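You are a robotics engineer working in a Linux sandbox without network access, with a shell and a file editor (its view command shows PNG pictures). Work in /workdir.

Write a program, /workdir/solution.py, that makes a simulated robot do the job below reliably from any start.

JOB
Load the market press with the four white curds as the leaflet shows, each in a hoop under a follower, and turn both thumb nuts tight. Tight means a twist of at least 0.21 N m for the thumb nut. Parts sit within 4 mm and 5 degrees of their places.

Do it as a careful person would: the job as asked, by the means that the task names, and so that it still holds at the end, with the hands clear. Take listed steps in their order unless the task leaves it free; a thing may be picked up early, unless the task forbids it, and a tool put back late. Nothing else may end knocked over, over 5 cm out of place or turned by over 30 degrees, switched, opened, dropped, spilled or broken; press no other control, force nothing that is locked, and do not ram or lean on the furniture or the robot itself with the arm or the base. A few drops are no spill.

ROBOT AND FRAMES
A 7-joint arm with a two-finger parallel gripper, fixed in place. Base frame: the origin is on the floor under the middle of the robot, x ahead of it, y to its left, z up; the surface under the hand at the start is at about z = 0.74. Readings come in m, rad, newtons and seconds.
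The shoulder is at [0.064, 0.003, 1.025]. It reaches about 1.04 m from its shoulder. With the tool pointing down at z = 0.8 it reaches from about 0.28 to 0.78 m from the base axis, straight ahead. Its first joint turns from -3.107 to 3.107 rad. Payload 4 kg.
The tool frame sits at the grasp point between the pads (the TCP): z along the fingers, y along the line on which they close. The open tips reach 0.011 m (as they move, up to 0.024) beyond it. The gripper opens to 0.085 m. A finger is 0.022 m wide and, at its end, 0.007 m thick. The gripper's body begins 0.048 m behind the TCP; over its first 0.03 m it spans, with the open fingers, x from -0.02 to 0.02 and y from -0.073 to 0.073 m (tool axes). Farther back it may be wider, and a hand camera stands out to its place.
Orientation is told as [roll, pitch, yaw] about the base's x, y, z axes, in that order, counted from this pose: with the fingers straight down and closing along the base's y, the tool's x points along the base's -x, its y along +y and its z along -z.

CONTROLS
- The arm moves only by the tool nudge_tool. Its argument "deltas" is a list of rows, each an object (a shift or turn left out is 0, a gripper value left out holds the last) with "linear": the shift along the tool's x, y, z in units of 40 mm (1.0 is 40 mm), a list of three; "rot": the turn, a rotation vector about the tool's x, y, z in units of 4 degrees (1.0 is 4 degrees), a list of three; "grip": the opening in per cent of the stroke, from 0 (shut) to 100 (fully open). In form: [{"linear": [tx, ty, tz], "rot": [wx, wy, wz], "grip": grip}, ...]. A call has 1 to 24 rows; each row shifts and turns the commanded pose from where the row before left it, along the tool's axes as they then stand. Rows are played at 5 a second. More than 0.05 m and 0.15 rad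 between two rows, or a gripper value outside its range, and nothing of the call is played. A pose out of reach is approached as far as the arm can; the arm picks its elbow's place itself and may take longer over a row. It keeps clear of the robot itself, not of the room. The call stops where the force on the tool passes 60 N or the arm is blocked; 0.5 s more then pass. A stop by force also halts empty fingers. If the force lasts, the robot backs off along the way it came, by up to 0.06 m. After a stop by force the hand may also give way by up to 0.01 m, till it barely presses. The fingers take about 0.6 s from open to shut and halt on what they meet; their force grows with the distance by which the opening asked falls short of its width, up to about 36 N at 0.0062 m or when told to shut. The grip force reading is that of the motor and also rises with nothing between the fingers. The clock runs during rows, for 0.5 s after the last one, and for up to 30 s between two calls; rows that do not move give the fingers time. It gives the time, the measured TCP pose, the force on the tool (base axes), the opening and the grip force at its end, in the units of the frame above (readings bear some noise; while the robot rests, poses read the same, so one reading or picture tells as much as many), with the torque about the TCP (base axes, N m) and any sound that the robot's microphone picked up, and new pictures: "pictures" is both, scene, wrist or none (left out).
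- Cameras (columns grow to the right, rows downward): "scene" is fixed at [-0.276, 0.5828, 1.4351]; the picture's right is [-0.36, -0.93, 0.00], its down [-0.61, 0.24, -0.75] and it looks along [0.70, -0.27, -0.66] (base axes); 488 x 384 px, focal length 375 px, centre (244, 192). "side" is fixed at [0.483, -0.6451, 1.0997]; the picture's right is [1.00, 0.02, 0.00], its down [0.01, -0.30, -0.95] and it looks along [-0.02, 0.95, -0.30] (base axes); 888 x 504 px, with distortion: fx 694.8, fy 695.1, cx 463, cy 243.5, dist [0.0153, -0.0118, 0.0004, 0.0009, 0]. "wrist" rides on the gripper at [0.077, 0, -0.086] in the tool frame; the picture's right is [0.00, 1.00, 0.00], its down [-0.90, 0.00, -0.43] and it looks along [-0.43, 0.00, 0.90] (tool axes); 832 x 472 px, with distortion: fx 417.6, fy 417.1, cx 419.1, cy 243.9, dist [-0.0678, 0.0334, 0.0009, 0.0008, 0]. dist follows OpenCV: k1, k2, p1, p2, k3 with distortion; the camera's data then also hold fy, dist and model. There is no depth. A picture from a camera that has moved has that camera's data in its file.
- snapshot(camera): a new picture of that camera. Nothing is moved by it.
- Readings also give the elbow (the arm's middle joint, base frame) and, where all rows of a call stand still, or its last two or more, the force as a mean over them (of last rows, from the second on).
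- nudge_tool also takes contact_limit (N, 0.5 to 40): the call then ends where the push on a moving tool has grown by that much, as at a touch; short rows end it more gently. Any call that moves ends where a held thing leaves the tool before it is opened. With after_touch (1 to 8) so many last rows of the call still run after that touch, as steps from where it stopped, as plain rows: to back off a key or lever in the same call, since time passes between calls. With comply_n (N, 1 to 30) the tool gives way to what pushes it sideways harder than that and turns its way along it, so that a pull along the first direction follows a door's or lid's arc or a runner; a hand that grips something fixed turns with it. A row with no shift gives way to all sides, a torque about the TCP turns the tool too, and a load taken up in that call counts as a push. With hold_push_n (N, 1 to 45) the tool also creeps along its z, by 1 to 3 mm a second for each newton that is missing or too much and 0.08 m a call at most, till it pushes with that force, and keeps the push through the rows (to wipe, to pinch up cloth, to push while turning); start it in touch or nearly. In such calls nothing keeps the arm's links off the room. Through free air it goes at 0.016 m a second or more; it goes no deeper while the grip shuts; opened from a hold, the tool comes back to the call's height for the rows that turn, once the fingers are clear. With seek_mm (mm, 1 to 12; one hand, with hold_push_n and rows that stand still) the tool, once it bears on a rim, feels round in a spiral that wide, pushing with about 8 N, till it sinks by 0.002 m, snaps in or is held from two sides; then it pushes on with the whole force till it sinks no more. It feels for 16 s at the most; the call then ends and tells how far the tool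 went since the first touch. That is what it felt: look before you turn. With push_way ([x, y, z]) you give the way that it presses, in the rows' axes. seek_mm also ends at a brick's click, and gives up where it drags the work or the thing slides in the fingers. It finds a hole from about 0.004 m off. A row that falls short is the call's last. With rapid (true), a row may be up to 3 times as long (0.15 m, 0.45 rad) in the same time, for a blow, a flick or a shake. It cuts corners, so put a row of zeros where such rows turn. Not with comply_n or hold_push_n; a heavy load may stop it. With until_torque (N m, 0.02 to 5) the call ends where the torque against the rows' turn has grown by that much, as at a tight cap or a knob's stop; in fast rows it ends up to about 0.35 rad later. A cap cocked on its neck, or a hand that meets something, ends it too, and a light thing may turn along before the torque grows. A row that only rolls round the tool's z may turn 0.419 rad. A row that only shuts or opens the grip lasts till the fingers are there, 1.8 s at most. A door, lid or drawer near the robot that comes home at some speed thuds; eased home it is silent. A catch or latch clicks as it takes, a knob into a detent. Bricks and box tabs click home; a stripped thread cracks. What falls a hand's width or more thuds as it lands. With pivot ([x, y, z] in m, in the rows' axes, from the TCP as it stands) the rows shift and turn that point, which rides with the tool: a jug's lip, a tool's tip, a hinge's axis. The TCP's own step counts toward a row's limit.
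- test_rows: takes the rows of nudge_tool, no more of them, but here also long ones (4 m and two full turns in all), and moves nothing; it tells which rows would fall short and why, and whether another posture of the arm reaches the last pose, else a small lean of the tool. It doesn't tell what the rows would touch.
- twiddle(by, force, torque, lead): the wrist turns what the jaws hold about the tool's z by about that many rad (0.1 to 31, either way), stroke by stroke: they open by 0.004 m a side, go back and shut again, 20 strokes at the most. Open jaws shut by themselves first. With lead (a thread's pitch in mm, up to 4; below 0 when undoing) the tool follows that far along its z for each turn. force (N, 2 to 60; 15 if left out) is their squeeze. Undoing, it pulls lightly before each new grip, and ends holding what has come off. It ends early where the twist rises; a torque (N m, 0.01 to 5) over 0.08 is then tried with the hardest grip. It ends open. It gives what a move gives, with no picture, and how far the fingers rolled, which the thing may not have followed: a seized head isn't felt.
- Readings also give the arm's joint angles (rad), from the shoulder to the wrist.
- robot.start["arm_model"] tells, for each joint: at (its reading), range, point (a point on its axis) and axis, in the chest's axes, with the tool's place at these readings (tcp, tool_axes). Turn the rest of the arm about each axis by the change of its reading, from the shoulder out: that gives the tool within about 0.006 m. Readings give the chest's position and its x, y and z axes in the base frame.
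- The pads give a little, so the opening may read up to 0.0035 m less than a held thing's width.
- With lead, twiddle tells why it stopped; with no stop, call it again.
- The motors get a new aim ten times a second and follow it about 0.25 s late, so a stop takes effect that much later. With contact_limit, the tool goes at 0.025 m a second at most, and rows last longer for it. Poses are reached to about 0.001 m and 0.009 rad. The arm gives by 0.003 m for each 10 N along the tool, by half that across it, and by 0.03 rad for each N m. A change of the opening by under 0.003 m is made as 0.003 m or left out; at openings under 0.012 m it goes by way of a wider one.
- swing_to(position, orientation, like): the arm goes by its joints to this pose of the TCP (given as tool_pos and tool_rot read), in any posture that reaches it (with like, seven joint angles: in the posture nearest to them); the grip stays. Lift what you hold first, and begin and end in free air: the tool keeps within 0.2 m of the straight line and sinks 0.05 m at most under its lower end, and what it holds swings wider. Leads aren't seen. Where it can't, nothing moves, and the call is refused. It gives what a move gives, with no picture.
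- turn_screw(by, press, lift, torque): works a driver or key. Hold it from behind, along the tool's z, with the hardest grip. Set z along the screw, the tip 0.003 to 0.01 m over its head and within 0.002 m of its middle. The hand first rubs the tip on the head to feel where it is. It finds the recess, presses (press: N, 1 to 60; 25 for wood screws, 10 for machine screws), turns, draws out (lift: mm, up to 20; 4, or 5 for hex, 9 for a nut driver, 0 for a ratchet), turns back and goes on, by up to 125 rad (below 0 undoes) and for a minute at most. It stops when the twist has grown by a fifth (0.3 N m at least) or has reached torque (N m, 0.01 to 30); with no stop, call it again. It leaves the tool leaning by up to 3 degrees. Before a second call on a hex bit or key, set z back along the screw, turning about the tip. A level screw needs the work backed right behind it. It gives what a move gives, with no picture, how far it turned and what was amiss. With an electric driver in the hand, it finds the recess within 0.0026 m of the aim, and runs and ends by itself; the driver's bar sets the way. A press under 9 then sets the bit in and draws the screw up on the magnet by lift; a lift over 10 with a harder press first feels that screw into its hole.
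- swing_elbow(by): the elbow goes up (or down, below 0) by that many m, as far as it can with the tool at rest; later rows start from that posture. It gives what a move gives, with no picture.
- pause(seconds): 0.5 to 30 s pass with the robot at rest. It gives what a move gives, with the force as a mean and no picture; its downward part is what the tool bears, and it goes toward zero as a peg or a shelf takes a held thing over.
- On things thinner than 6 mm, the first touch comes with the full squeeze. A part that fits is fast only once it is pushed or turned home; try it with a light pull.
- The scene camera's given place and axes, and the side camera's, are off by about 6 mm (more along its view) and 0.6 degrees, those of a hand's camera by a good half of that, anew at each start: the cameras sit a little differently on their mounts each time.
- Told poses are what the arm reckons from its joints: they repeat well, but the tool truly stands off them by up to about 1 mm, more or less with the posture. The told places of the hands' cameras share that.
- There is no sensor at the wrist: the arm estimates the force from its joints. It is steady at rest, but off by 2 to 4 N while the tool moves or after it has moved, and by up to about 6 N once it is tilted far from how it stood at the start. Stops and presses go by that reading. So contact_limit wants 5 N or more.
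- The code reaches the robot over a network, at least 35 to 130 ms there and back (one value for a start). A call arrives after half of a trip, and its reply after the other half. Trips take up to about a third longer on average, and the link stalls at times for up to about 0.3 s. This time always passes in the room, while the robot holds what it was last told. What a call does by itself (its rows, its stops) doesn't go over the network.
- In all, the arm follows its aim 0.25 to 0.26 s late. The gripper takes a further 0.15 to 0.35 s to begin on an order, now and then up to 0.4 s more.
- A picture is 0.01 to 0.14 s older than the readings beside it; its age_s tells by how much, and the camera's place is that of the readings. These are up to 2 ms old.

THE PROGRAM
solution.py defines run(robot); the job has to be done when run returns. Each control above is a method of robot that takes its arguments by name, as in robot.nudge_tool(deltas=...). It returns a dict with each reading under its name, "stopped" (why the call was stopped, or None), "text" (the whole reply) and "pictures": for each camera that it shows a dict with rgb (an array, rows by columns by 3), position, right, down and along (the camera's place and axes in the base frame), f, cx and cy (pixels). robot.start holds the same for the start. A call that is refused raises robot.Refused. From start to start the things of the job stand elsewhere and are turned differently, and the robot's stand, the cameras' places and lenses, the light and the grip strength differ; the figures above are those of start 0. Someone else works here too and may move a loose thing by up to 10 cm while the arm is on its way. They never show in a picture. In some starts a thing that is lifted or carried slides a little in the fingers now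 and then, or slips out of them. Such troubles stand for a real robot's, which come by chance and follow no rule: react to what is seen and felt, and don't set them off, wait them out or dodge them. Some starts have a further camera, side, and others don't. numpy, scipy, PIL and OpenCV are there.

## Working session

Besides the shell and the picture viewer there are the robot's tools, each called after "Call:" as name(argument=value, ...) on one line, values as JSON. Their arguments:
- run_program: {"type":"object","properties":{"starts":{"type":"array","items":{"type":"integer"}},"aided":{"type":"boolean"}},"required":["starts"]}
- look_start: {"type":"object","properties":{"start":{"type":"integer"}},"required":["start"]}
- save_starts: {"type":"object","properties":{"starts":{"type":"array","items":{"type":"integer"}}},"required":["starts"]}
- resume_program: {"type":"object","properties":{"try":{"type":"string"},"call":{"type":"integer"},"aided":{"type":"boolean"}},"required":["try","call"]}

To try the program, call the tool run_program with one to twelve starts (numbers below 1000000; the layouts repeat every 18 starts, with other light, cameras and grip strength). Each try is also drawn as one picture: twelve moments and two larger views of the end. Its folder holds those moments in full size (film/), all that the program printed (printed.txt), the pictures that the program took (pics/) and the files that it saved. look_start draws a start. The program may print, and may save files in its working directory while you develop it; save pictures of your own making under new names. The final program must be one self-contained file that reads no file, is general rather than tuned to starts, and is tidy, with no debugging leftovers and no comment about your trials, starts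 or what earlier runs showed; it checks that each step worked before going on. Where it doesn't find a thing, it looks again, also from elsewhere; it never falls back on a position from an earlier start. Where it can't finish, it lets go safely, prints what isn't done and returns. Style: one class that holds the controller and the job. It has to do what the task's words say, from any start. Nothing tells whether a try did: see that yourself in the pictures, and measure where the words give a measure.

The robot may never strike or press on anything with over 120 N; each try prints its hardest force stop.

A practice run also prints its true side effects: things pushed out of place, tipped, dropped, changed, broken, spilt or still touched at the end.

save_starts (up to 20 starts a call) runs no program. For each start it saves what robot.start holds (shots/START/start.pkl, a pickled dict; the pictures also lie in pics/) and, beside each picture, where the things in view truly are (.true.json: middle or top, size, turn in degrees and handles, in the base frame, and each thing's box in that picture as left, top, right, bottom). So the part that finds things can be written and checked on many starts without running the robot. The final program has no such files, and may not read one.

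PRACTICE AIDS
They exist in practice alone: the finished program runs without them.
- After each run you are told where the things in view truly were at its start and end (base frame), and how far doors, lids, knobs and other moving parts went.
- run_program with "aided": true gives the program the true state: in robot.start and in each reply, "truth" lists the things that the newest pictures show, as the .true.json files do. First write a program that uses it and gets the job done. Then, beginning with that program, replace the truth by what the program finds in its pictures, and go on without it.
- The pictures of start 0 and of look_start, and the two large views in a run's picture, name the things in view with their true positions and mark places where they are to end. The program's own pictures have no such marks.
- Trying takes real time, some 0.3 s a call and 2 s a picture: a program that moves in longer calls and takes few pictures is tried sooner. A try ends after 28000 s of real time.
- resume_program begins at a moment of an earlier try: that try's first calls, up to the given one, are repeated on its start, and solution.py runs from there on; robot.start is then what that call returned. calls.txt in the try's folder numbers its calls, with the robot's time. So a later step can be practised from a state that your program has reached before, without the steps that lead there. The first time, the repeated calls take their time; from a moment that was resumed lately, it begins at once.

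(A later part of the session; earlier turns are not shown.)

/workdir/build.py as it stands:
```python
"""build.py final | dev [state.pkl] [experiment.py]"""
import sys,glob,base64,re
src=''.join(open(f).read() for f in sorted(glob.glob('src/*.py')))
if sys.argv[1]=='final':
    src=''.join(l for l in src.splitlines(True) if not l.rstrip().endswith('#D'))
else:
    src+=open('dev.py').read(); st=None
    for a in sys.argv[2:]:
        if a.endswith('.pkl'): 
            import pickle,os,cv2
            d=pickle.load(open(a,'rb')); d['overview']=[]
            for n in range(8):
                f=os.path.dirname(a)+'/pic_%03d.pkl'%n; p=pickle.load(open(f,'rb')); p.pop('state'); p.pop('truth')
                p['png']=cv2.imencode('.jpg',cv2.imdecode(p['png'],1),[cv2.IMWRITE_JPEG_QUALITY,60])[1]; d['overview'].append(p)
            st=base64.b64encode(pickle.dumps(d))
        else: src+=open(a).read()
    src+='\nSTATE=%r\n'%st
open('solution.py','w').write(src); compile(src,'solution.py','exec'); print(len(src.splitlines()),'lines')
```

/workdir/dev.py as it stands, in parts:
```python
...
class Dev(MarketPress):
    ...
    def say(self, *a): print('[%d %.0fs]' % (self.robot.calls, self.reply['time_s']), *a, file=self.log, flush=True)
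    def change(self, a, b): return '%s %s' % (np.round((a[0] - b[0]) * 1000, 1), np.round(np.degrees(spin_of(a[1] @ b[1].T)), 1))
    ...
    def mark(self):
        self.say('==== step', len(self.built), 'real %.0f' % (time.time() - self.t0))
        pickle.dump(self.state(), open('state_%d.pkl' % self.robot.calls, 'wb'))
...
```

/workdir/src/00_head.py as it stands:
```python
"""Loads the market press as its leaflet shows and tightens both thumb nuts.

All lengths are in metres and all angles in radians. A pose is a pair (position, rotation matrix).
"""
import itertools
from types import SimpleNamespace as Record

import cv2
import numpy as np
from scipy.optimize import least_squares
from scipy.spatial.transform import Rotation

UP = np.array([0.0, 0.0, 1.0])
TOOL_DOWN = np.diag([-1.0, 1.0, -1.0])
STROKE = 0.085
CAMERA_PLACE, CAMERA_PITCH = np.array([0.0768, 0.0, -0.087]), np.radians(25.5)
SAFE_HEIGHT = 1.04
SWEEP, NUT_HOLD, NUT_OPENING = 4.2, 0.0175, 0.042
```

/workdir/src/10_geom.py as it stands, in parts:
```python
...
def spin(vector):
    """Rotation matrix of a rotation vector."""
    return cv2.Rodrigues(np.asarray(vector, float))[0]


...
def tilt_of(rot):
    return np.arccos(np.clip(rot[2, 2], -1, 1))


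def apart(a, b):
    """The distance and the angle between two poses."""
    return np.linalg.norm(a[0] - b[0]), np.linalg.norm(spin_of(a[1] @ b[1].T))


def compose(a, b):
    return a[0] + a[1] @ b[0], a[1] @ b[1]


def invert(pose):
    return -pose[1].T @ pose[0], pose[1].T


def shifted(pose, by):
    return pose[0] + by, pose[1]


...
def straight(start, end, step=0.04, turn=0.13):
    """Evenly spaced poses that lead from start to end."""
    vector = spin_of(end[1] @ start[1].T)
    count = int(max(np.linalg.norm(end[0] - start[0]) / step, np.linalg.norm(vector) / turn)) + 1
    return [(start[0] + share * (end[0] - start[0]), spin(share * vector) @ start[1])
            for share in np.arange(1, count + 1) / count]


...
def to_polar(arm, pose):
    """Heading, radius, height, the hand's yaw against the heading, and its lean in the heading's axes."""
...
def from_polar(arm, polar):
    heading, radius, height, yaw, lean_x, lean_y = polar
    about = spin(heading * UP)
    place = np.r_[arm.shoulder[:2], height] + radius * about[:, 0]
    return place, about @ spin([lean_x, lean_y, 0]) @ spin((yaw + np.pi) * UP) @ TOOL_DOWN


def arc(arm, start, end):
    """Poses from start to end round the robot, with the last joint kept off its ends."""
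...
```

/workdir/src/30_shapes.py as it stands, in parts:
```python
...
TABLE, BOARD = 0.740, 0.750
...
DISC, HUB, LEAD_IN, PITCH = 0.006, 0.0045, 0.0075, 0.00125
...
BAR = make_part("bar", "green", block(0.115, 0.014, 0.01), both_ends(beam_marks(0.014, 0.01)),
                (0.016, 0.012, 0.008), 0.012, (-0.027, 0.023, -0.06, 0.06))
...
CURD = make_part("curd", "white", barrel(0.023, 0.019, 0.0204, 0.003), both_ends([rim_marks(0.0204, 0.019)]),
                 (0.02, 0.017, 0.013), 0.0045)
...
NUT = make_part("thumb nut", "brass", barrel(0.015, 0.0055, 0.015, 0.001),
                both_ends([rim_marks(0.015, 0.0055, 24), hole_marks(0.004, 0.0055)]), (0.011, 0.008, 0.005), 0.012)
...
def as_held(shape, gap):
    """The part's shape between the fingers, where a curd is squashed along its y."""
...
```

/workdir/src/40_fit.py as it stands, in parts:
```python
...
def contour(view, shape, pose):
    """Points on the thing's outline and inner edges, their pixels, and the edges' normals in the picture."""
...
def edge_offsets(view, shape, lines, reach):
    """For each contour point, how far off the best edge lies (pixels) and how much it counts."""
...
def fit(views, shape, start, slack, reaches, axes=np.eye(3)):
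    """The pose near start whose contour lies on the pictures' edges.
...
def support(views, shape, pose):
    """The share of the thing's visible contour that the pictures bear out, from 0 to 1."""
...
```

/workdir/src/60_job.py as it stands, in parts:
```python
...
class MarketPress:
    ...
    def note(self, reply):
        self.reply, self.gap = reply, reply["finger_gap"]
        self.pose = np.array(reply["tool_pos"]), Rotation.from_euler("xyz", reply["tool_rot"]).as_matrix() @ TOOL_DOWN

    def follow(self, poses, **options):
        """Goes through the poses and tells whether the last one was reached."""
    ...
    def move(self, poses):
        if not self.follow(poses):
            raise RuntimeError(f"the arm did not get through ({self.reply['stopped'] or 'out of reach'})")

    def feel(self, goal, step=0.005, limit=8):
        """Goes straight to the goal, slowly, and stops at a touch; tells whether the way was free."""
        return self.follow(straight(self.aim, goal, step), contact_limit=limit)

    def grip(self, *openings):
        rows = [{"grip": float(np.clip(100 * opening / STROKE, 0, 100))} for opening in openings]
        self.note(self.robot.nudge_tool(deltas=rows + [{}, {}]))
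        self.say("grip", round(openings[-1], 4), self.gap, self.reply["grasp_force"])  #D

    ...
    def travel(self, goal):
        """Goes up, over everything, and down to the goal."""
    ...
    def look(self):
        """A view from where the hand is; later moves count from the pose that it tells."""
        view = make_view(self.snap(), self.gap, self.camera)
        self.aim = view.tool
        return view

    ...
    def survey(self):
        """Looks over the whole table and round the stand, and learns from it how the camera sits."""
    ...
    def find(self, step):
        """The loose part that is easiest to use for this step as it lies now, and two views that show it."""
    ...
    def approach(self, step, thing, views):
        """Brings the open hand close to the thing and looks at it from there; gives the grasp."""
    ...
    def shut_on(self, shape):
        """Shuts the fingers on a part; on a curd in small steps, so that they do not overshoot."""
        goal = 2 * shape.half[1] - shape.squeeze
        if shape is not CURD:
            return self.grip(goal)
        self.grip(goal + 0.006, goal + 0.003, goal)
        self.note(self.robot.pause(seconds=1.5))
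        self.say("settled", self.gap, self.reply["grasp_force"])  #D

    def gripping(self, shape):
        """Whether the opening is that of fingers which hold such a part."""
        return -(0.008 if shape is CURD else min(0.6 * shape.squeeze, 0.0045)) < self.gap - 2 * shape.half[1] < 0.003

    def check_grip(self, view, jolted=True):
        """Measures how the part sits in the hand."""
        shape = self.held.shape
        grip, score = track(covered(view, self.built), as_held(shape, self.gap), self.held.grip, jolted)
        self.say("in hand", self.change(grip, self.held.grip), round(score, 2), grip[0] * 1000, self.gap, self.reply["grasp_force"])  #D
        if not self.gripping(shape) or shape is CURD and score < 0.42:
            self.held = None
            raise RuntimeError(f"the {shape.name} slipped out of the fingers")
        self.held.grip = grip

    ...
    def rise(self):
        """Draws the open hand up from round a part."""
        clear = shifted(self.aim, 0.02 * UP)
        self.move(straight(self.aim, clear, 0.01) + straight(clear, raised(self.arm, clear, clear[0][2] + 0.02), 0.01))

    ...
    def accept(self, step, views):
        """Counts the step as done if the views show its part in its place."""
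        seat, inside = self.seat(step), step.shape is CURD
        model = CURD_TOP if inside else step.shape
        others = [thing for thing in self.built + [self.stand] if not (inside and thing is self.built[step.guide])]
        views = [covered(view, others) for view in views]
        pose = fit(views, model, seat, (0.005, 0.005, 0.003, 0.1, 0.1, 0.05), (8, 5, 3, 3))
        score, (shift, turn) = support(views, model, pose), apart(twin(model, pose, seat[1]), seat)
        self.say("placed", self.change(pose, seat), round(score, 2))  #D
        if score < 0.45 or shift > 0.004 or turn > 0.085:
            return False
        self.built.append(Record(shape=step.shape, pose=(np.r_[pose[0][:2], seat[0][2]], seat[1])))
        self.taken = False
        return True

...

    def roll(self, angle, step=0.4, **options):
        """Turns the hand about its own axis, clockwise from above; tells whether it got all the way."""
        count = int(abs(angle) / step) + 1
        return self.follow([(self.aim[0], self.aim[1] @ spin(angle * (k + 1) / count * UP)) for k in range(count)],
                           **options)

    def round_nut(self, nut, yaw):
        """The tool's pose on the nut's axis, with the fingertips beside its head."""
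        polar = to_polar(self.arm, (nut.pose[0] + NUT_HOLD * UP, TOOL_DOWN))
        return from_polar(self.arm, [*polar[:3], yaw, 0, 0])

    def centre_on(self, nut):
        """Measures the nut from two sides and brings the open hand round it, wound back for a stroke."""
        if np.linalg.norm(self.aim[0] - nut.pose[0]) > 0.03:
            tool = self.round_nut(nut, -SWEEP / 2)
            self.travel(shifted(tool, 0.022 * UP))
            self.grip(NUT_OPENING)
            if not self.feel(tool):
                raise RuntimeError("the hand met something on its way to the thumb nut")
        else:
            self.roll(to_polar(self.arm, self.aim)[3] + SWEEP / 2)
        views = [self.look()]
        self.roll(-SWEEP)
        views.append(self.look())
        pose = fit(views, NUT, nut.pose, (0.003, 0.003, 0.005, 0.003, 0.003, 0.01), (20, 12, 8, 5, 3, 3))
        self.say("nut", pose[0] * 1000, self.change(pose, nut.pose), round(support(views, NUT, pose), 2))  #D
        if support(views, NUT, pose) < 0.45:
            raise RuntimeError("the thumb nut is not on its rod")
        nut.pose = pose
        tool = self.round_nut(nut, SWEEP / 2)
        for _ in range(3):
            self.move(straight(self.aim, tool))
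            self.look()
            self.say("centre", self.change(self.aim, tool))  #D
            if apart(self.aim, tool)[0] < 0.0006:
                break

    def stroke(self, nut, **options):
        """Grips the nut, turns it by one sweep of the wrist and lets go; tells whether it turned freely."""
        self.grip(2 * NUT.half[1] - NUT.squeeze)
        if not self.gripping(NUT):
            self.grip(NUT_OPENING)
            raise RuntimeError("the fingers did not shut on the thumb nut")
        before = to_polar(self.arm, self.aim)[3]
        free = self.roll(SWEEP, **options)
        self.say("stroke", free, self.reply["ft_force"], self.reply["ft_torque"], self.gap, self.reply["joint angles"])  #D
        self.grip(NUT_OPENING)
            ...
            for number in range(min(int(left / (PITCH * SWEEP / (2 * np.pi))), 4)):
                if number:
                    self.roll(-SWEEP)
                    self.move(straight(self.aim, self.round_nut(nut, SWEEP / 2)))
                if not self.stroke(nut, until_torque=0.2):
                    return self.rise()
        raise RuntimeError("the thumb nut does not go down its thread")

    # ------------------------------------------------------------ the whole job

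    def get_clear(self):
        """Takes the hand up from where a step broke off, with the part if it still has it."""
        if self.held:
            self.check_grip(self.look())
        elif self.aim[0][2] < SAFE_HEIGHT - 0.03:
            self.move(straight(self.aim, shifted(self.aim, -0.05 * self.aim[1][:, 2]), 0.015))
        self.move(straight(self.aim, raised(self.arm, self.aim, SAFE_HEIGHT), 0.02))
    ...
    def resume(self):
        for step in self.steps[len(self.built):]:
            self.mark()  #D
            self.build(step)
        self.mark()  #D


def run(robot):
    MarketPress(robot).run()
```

View /workdir/v/a.png

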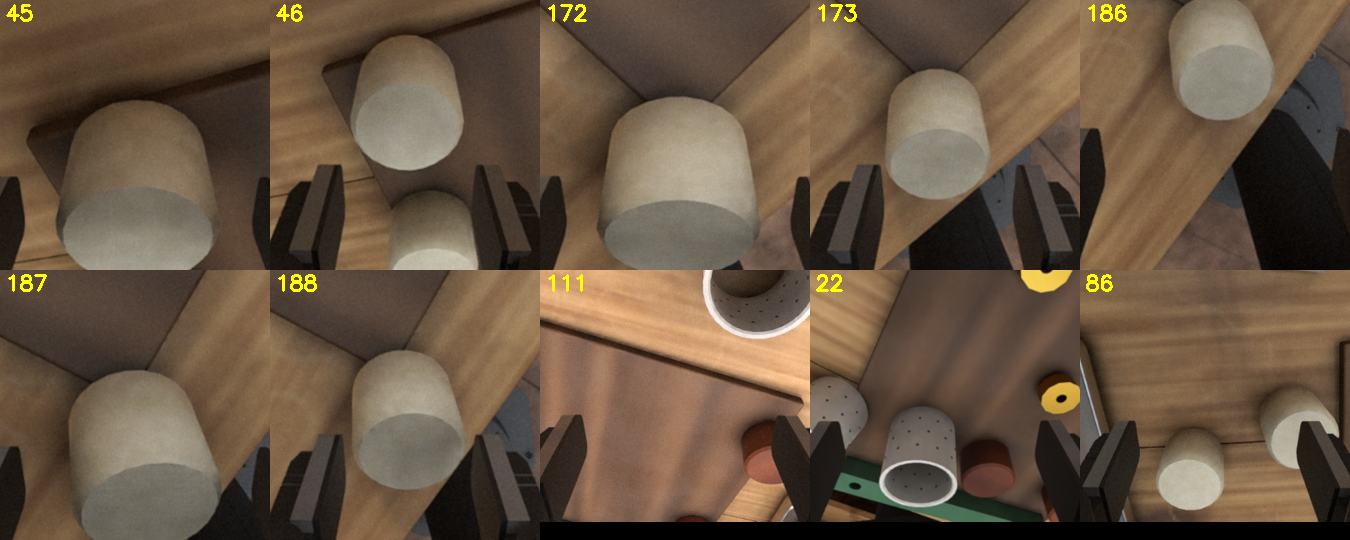

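```bash
cd /workdir; cat e_curd.py; for r in 013_start1 013_start2; do grep -h "RESULT" runs/$r/log.txt | cut -c1-230; done; sed -n 1,14p runs/012_start1/log.txt | cut -c1-200; grep -c . runs/012_start1/log.txt; grep -v "T ramp" runs/012_start1/log.txt | awk '{print $3,$4,$5}' | sort | uniq -c | sort -rn | head
```

```text
def width_of(v,pose):
    best=[]
    for sy in np.arange(0.85,1.03,0.01):
        sh=as_held(CURD,0.046*sy); p=fit([v],sh,pose,(0.003,0.003,0.001,0.01,0.01,0.01),(12,8,5,3,3)); mm,ww=edge_offsets(v,sh,contour(v,sh,p),3)
        best.append((((1-np.minimum(mm**2,2)/2)*ww).sum(),sy))
    return max(best)[1]
def EXPERIMENT(job):
    job.check_stand=lambda *a:None
    job.survey(); job.mark()
    step=job.steps[3]; job.built=[]; done=[]
    step=Record(**{**vars(step),'guide':None})
    job.release_for=lambda *a: Record(cost=0)
    ways=[('V1',[[0.048],[0.045],[0.042]]),('V2',[[0.049],[0.046],[0.043]]),('V3',[[0.0475,0.0445,0.0415]]),('V4',[[0.048],[0.042]])]
    k=int(abs(job.robot.start['tool_pos'][1])*1e4)%4
    for name,calls in ways[k:]+ways[:k]:
        job.loose=[t for t in job.loose if not any(np.linalg.norm(t.pose[0]-d)<0.03 for d in done)]
        thing,views=job.find(step); done.append(thing.pose[0])
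        grasp=job.approach(step,thing,views); job.move(straight(job.aim,grasp.start)); job.feel(grasp.tool)
        pose=compose(grasp.tool,invert(grasp.hold)); out=[]
        for n in range(36):
            for rows in calls:
                t0=job.reply['time_s']; job.note(job.robot.nudge_tool(deltas=[{'grip':100*a/STROKE} for a in rows]))
            g,f,d=job.gap,job.reply['grasp_force'],job.reply['time_s']-t0
            if n==0: job.say('TEXT',job.reply['text'][:200])
            job.note(job.robot.nudge_tool(deltas=[{},{},{}]))
            out.append('%.1f/%.0f/%.1f'%(g*1000,f,d)+('>%.1f'%(job.gap*1000) if abs(job.gap-g)>0.0005 else ''))
            job.note(job.robot.nudge_tool(deltas=[{'grip':68}]))
            if n%6==5: out.append('[%.0f]'%(100*width_of(job.look(),pose)))
        job.say('RESULT',name,'t%.0f'%np.degrees(tilt_of(pose[1])),' '.join(out))
        job.move(straight(job.aim,grasp.start))
[195 251s] RESULT V4 t0 42.8/1/1.2 41.6/3/1.1 41.9/5/1.0 42.5/0/1.2 42.5/1/1.4 42.5/0/0.9 [94] 42.8/1/1.2 41.9/1/1.1 41.9/1/1.1 41.9/1/0.9>42.5 42.5/0/1.0 42.5/0/1.0 [94] 42.8/1/1.2 42.8/1/1.2 41.9/1/1.1 41.9/1/0.9 42.5/0/1.2 42.5
[400 489s] RESULT V1 t0 42.5/2/1.2 41.9/2/1.0 42.5/2/1.1 41.9/2/1.3 41.9/2/1.2 42.5/2/0.9 [103] 41.9/2/1.1 42.5/2/1.2 41.9/1/1.2>42.5 41.9/2/1.2 42.5/2/1.2 41.9/1/1.1 [99] 42.5/2/1.2 41.9/2/1.1>42.5 41.9/2/1.2 42.5/1/1.2 41.9/2/1.
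[605 729s] RESULT V2 t0 41.2/5/1.3>44.5 43.6/2/1.2 40.9/4/1.2>52.7 43.2/1/1.0 43.6/2/1.3 43.2/1/1.2 [103] 43.2/1/1.2 43.6/1/1.2 42.8/1/1.3 43.2/1/1.2 43.2/0/1.2 37.6/14/1.3>43.6 [98] 43.2/1/1.2 43.2/1/1.2 43.6/1/1.3 41.6/2/1.3 41.
[738 900s] RESULT V3 t0 41.2/2/1.6 41.2/2/1.7 41.9/2/2.1 41.2/2/1.6 41.2/2/1.4 41.9/2/1.9 [103] 41.2/2/1.8 41.2/2/1.7 41.2/2/1.4 41.2/3/1.9 41.9/2/1.6 41.9/1/1.7 [103] 41.2/2/2.0 41.2/2/1.6 41.6/2/1.8 41.9/1/1.7 41.2/3/1.6 41.2/3/
[232 316s] RESULT V2 t0 43.6/1/1.3 41.2/0/1.3>44.5 43.2/1/1.4 42.8/2/1.4 43.2/1/1.3 43.6/1/1.3 [103] 42.4/2/1.3 43.6/1/1.3 42.4/2/1.3 43.6/1/1.3 36.8/9/1.3>43.6 42.4/1/1.4 [98] 43.6/0/1.3 37.2/10/1.3>43.6 36.4/8/1.3>43.2 36.4/9/1.
[365 494s] RESULT V3 t0 41.6/2/1.6 41.6/1/1.8 41.6/2/1.7 41.6/2/1.6 41.6/2/1.6 41.6/2/1.6 [99] 41.6/1/1.9 41.6/1/1.4 41.6/2/1.6 41.6/2/1.8 41.6/2/1.6 41.6/2/1.4 [103] 41.6/1/2.0 41.6/1/2.0 41.6/2/1.6 42.0/0/2.4 41.6/1/1.6 41.6/1/1
[534 701s] RESULT V4 t0 42.8/2/1.2 42.4/2/1.4 42.8/2/1.2 42.4/3/1.0 42.4/2/1.0 42.4/2/2.2 [103] 41.6/19/2.2>42.8 41.6/2/1.2 42.0/0/2.0 38.4/16/1.1>42.0 51.6/0/1.9>42.4 42.4/1/1.0 [95] 42.4/0/1.8 42.4/0/2.0 42.0/0/1.2 42.4/1/1.0 42
[739 949s] RESULT V1 t0 42.0/2/1.2 42.4/2/1.1 42.4/2/1.2 42.0/2/1.2 41.6/2/1.2 42.4/1/1.0 [103] 42.0/2/1.0 42.0/1/1.0 41.6/2/1.2 42.4/1/1.2 42.0/2/1.0 42.0/2/1.0 [103] 41.6/2/1.0 42.4/1/1.2 42.4/2/1.0 42.0/2/1.0 41.6/2/1.2 42.4/2/
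[1 0s] test_rows ['stopped', 'text', 'every row is in reach', 'pictures'] every row is in reach
[2 0s] snap ['stopped', 'text', 'taken', 'pictures']
[7 0s] T tiny 0.05 1.4:50.0/0 2.4:50.0/0 3.5:50.0/0 4.6:50.0/0
[12 0s] T tiny 0.06 1.2:59.9/0 2.2:59.9/0 3.3:59.9/0 4.3:59.9/0
[17 0s] T tiny 0.05 1.1:50.0/0 2.2:50.0/0 3.2:50.0/0 4.3:50.0/0
[22 0s] T tiny 0.06 1.1:59.9/0 2.2:59.9/0 3.2:59.9/0 4.3:59.9/0
[27 0s] T tiny 0.05 1.2:50.0/0 2.3:50.0/0 3.3:50.0/0 4.4:50.0/0
[32 0s] T tiny 0.06 1.2:59.9/0 2.4:59.9/0 3.5:59.9/0 4.5:59.9/0
[37 0s] T tiny 0.05 0.9:50.0/0 2.0:50.0/0 3.1:50.0/0 4.1:50.0/0
[42 0s] T tiny 0.06 1.1:59.9/0 2.2:59.9/0 3.2:59.9/0 4.4:59.9/0
[47 0s] T tiny 0.05 1.2:50.0/0 2.2:50.0/0 3.3:50.0/0 4.3:50.0/0
[52 0s] T tiny 0.06 1.1:59.9/0 2.2:59.9/0 3.3:59.9/0 4.3:59.9/0
[57 0s] T tiny 0.05 1.1:50.0/0 2.2:50.0/0 3.2:50.0/0 4.3:50.0/0
[62 0s] T tiny 0.06 1.2:59.9/0 2.3:59.9/0 3.3:59.9/0 4.4:59.9/0
153
     25 T tiny 0.06
     25 T tiny 0.05
     25 T only 0.06
     25 T only 0.05
      1 test_rows ['stopped', 'text',
      1 snap ['stopped', 'text',
      1 end real 684
```

```bash
cd /workdir; grep -h "RESULT V3" runs/013*/log.txt | cut -c1-700; grep -h "RESULT V2" runs/013_start2/log.txt | cut -c1-700; grep -h "RESULT V4" runs/013_start2/log.txt | cut -c1-700; for k in tiny only ramp; do grep "T $k" runs/012_start1/log.txt | head -14 | cut -d' ' -f4- | awk '{printf "%s %s %s | ", $1,$2,$3,$4} END{print ""}'; done; grep -n "tiny\|ramp" runs/012_start1/solution.py | head -5
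```

```text
[738 900s] RESULT V3 t0 41.2/2/1.6 41.2/2/1.7 41.9/2/2.1 41.2/2/1.6 41.2/2/1.4 41.9/2/1.9 [103] 41.2/2/1.8 41.2/2/1.7 41.2/2/1.4 41.2/3/1.9 41.9/2/1.6 41.9/1/1.7 [103] 41.2/2/2.0 41.2/2/1.6 41.6/2/1.8 41.9/1/1.7 41.2/3/1.6 41.2/3/1.6 [103] 41.2/3/1.9 41.2/2/1.6 41.2/2/1.7 41.2/3/1.6 41.2/2/1.6 41.2/3/1.7 [103] 41.2/3/1.8 41.9/2/1.7 41.9/2/1.6 41.9/2/1.6 41.9/2/1.7 41.9/2/1.3 [103] 41.9/2/2.0 41.9/2/1.6 41.9/2/1.5 41.6/2/1.4 41.6/2/1.6 41.9/2/1.5 [103]
[365 494s] RESULT V3 t0 41.6/2/1.6 41.6/1/1.8 41.6/2/1.7 41.6/2/1.6 41.6/2/1.6 41.6/2/1.6 [99] 41.6/1/1.9 41.6/1/1.4 41.6/2/1.6 41.6/2/1.8 41.6/2/1.6 41.6/2/1.4 [103] 41.6/1/2.0 41.6/1/2.0 41.6/2/1.6 42.0/0/2.4 41.6/1/1.6 41.6/1/1.4 [96] 42.0/1/2.0 40.8/3/1.6 41.6/1/2.0 41.6/1/1.6 40.8/8/1.6>50.8 42.0/1/1.6 [96] 40.4/2/1.9 40.8/2/1.7 42.0/0/1.6 40.8/3/1.6 41.6/1/1.8 42.0/1/1.6 [96] 40.8/1/2.0 42.0/1/1.6 40.8/2/1.6 42.0/1/1.6 40.8/2/1.7>40.0 40.8/2/1.4 [96]
[232 316s] RESULT V2 t0 43.6/1/1.3 41.2/0/1.3>44.5 43.2/1/1.4 42.8/2/1.4 43.2/1/1.3 43.6/1/1.3 [103] 42.4/2/1.3 43.6/1/1.3 42.4/2/1.3 43.6/1/1.3 36.8/9/1.3>43.6 42.4/1/1.4 [98] 43.6/0/1.3 37.2/10/1.3>43.6 36.4/8/1.3>43.2 36.4/9/1.3>43.6 47.2/0/1.3>43.6 52.8/0/1.3>43.9 [98] 43.2/1/1.4 43.6/0/1.3 44.5/0/1.3 36.4/10/1.4>42.8 43.6/1/1.3 36.4/9/1.4>43.2 [98] 43.9/0/1.3 43.2/1/1.3 43.2/1/1.3 43.6/1/1.4 36.4/9/1.4>44.5 43.6/1/1.3 [98] 42.8/1/1.3 43.2/1/1.3 43.6/1/1.3 41.6/1/1.3 43.6/0/1.3 43.2/0/1.3 [98]
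[534 701s] RESULT V4 t0 42.8/2/1.2 42.4/2/1.4 42.8/2/1.2 42.4/3/1.0 42.4/2/1.0 42.4/2/2.2 [103] 41.6/19/2.2>42.8 41.6/2/1.2 42.0/0/2.0 38.4/16/1.1>42.0 51.6/0/1.9>42.4 42.4/1/1.0 [95] 42.4/0/1.8 42.4/0/2.0 42.0/0/1.2 42.4/1/1.0 42.0/0/2.0 41.2/3/1.0>40.4 [95] 43.6/0/1.9 38.0/15/1.0>42.0 42.8/0/1.2 42.0/0/2.1 42.8/1/1.4 43.6/0/1.8 [95] 42.8/1/1.3 42.0/0/1.2 42.4/1/1.2 42.8/1/1.4 42.0/1/1.2 42.4/0/1.2 [95] 42.8/0/1.2 42.8/1/1.2 42.0/1/1.0 42.4/1/1.2 42.8/1/1.2 42.0/1/1.2 [95]
tiny 0.05 1.4:50.0/0 | tiny 0.06 1.2:59.9/0 | tiny 0.05 1.1:50.0/0 | tiny 0.06 1.1:59.9/0 | tiny 0.05 1.2:50.0/0 | tiny 0.06 1.2:59.9/0 | tiny 0.05 0.9:50.0/0 | tiny 0.06 1.1:59.9/0 | tiny 0.05 1.2:50.0/0 | tiny 0.06 1.1:59.9/0 | tiny 0.05 1.1:50.0/0 | tiny 0.06 1.2:59.9/0 | tiny 0.05 1.2:50.0/0 | tiny 0.06 1.2:59.9/0 | 
only 0.05 1.2:50.0/0 | only 0.06 1.1:59.9/0 | only 0.05 1.1:50.0/0 | only 0.06 1.2:59.9/0 | only 0.05 1.2:50.0/0 | only 0.06 1.1:59.9/0 | only 0.05 1.1:50.0/0 | only 0.06 1.1:59.9/0 | only 0.05 1.2:50.0/0 | only 0.06 1.2:59.9/0 | only 0.05 1.2:50.0/0 | only 0.06 1.1:59.9/0 | only 0.05 1.1:50.0/0 | only 0.06 1.1:59.9/0 | 
ramp 0.05 2.5:52.0/0 | ramp 0.06 3.0:60.5/0 | ramp 0.05 3.5:49.1/0 | ramp 0.06 2.8:59.9/0 | ramp 0.05 2.6:50.0/0 | ramp 0.06 3.0:59.9/0 | ramp 0.05 3.0:51.1/0 | ramp 0.06 2.6:59.2/0 | ramp 0.05 2.6:50.4/0 | ramp 0.06 3.1:59.9/0 | ramp 0.05 2.5:51.1/0 | ramp 0.06 3.0:61.2/0 | ramp 0.05 3.3:49.1/0 | ramp 0.06 2.6:59.9/0 | 
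1390:    for name,rows in (('tiny',lambda o,s:[{"grip":pc(o),"linear":[0,0,0.002*s]}]),('only',lambda o,s:[{"grip":pc(o)}]),('ramp',None)):
```

```bash
cd /workdir; python3 - <<'E'
p='src/60_job.py'; s=open(p).read()
a=s.index('    def roll(self'); b=s.index('    # ------------------------------------------------------------ the whole job')
s=s[:a]+'''    def round_nut(self, nut, yaw):
        """The tool's pose on the nut's axis, with the fingertips beside its head."""
        polar = to_polar(self.arm, (nut.pose[0] + NUT_HOLD * UP, TOOL_DOWN))
        return from_polar(self.arm, [*polar[:3], yaw, 0, 0])

    def centre_on(self, nut):
        """Measures the nut from two sides and brings the open hand round it."""
        tool = self.round_nut(nut, -0.9)
        if apart(self.aim, tool)[0] < 0.01:
            self.move(arc(self.arm, self.aim, tool))
        else:
            self.travel(shifted(tool, 0.022 * UP))
            self.grip(2 * NUT.half[1] + 0.014)
            if not self.feel(tool):
                raise RuntimeError("the hand met something on its way to the thumb nut")
        views = [self.look()]
        self.move(arc(self.arm, self.aim, self.round_nut(nut, 0.9)))
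        views.append(self.look())
        pose = fit(views, NUT, nut.pose, (0.003, 0.003, 0.005, 0.003, 0.003, 0.01), (20, 12, 8, 5, 3, 3))
        self.say("nut", pose[0] * 1000, self.change(pose, nut.pose), round(support(views, NUT, pose), 2))  #D
        if support(views, NUT, pose) < 0.4:
            raise RuntimeError("the thumb nut is not on its rod")
        nut.pose = pose
        tool = self.round_nut(nut, 0.9)
        for _ in range(3):
            self.say("centre", self.change(self.aim, tool))  #D
            if apart(self.aim, tool)[0] < 0.0007:
                break
            self.move(straight(self.aim, tool))
            self.look()

    def start_thread(self):
        """Presses the nut between the fingers onto its thread and gives it the first turn."""
        self.shut_on(NUT)
        if self.gripping(NUT):
            self.follow(straight(self.aim, (self.aim[0], self.aim[1] @ spin(2.4 * UP))), hold_push_n=5)
        self.grip(2 * NUT.half[1] + 0.014)

    def turn_nut(self, nut, angle):
        """Turns the nut between the fingers on by this angle at most; tells whether it is tight."""
        self.note(self.robot.twiddle(by=angle, lead=1000 * PITCH, torque=TIGHT))
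        self.say("twiddle", round(angle, 2), self.change(self.pose, self.aim), repr(self.reply["fingers rolled"]), self.reply["strokes"], self.reply["stopped"], self.reply["ft_force"], self.reply["ft_torque"], self.reply.get("heard"))  #D
        self.aim = self.pose
        return "torque asked" in (self.reply["stopped"] or "")

    def run_down(self, nut):
        """Turns a nut down its thread until it is about to bear on the bar."""
        bar = next(part for part in self.built if part.shape is BAR)
        lowest = bar.pose[0][2] + BAR.half[2] + HUB + NUT.half[2]
        highest = TABLE + self.steps[-1].place[2]
        for _ in range(8):
            self.centre_on(nut)
            left = nut.pose[0][2] - lowest
            if nut.pose[0][2] > highest - 0.0015:
                self.start_thread()
            if left < 0.0007 or self.turn_nut(nut, 2 * np.pi * min(left / PITCH, 3)):
                return self.rise()
        raise RuntimeError("the thumb nut does not go down its thread")

    def tighten(self):
        """Runs both nuts down, then tightens them in turns so that the bar stays level."""
        nuts, tight = self.built[:-3:-1], 0
        for nut in nuts:
            self.run_down(nut)
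        for nut in nuts * 12:
            self.centre_on(nut)
            tight = tight + 1 if self.turn_nut(nut, 2.5) else 0
            self.rise()
            if tight == 4:
                return
        raise RuntimeError("the thumb nuts did not get tight")

'''+s[b:]
s=s.replace('''        if not self.gripping(shape) or shape is CURD and score < 0.42:''','''        if not self.gripping(shape) or shape is CURD and score < (0.35 if self.reply["grasp_force"] > 0.5 else 0.5):''')
s=s.replace('''        self.grip(goal + 0.006, goal + 0.003, goal)
        self.note(self.robot.pause(seconds=1.5))
        self.say("settled", self.gap, self.reply["grasp_force"])  #D
''','''        for openings in ((goal + 0.006, goal + 0.003, goal), (goal - 0.003,)):
            self.grip(*openings)
            self.note(self.robot.pause(seconds=1.5))
            self.say("settled", self.gap, self.reply["grasp_force"])  #D
            if self.reply["grasp_force"] > 0.7:
                return
''')
s=s.replace("return -(0.008 if shape is CURD","return -(0.009 if shape is CURD")
s=s.replace("if score < 0.45 or shift > 0.004","if score < (0.62 if inside else 0.48) or shift > 0.004")
s=s.replace('''        self.mark()  #D


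def run''','''        self.mark()  #D
        self.tighten()
        self.mark()  #D


def run''')
open(p,'w').write(s)
p='src/00_head.py'; s=open(p).read()
s=s.replace("SWEEP, NUT_HOLD, NUT_OPENING = 4.2, 0.0175, 0.042\n","NUT_HOLD = 0.018\nTIGHT = 0.35\n")
open(p,'w').write(s)
E
cat > e_mix.py <<'E'
def width_of(v,pose):
    best=[]
    for sy in np.arange(0.86,1.01,0.02):
        sh=as_held(CURD,0.046*sy); p=fit([v],sh,pose,(0.003,0.003,0.001,0.01,0.01,0.01),(12,8,5,3,3)); mm,ww=edge_offsets(v,sh,contour(v,sh,p),3)
        best.append((((1-np.minimum(mm**2,2)/2)*ww).sum(),sy))
    return max(best)[1]
def curd_test(job,k):
    job.survey(); job.mark()
    step=job.steps[3]; job.built=[]; done=[]
    step=Record(**{**vars(step),'guide':None})
    job.release_for=lambda *a: Record(cost=0)
    ways=[('A',[[47.5,44.5,41.5]]),('B1',[[47.5,44.5,41.5,42.8]]),('B2',[[47.5],[45.3],[42.3]]),('B3',[[46.5,44.3,41.3,41.9]])]
    for name,calls in ways[k:]+ways[:k]:
        job.loose=[t for t in job.loose if not any(np.linalg.norm(t.pose[0]-d)<0.03 for d in done)]
        for attempt in range(3):
            try:
                thing,views=job.find(step); grasp=job.approach(step,thing,views); break
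            except RuntimeError: pass
        done.append(thing.pose[0])
        job.move(straight(job.aim,grasp.start)); job.feel(grasp.tool)
        pose=compose(grasp.tool,invert(grasp.hold)); out=[]
        for n in range(80):
            for rows in calls:
                t0=job.reply['time_s']; job.note(job.robot.nudge_tool(deltas=[{'grip':0.1*a/STROKE} for a in rows]))
            g,f,d=job.gap,job.reply['grasp_force'],job.reply['time_s']-t0
            job.note(job.robot.nudge_tool(deltas=[{},{},{}]))
            out.append('%.1f/%.1f/%.1f'%(g*1000,f,d)+('>%.1f'%(job.gap*1000) if abs(job.gap-g)>0.0005 else ''))
            job.note(job.robot.nudge_tool(deltas=[{'grip':68}]))
            if n%8==7:
                w=width_of(job.look(),pose); out.append('[%.0f]'%(100*w))
                if w<0.97: break
        job.say('RESULT',name,'t%.0f'%np.degrees(tilt_of(pose[1])),' '.join(out))
        job.move(straight(job.aim,grasp.start))
def stair(job,nut):
    job.centre_on(nut); job.grip(0.018); job.look(); out=['%.2f'%job.reply['ft_torque'][2]]
    for i in range(14):
        job.follow([(job.aim[0],job.aim[1]@spin(0.05*UP))]); out.append('%.2f'%job.reply['ft_torque'][2])
        if i==4: job.look()
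    job.say('STAIR',*out,job.gap); job.look(); job.grip(0.044); job.say('open',job.reply['ft_torque']); job.rise()
def EXPERIMENT(job):
    global TIGHT
    import re
    job.say(os.getcwd()); n=int(re.findall(r'\d+',os.getcwd())[-1])
    if n in CURD_STARTS: return curd_test(job,n%4)
    job.run()
    for nut in job.built[-2:]: stair(job,nut)
    if n%2==0:
        TIGHT=0.8
        for nut in job.built[-2:]: job.centre_on(nut); job.turn_nut(nut,3.0); job.rise()
        for nut in job.built[-2:]: stair(job,nut)
CURD_STARTS=(18,19,20,21,25,27)
E
python3 build.py dev e_mix.py; (while true; do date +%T; free -m | sed -n 2p; ps aux --sort=-%cpu | head -4 | cut -c1-150; sleep 120; done > /tmp/mon.txt 2>&1 &)
```

```text
1551 lines
```

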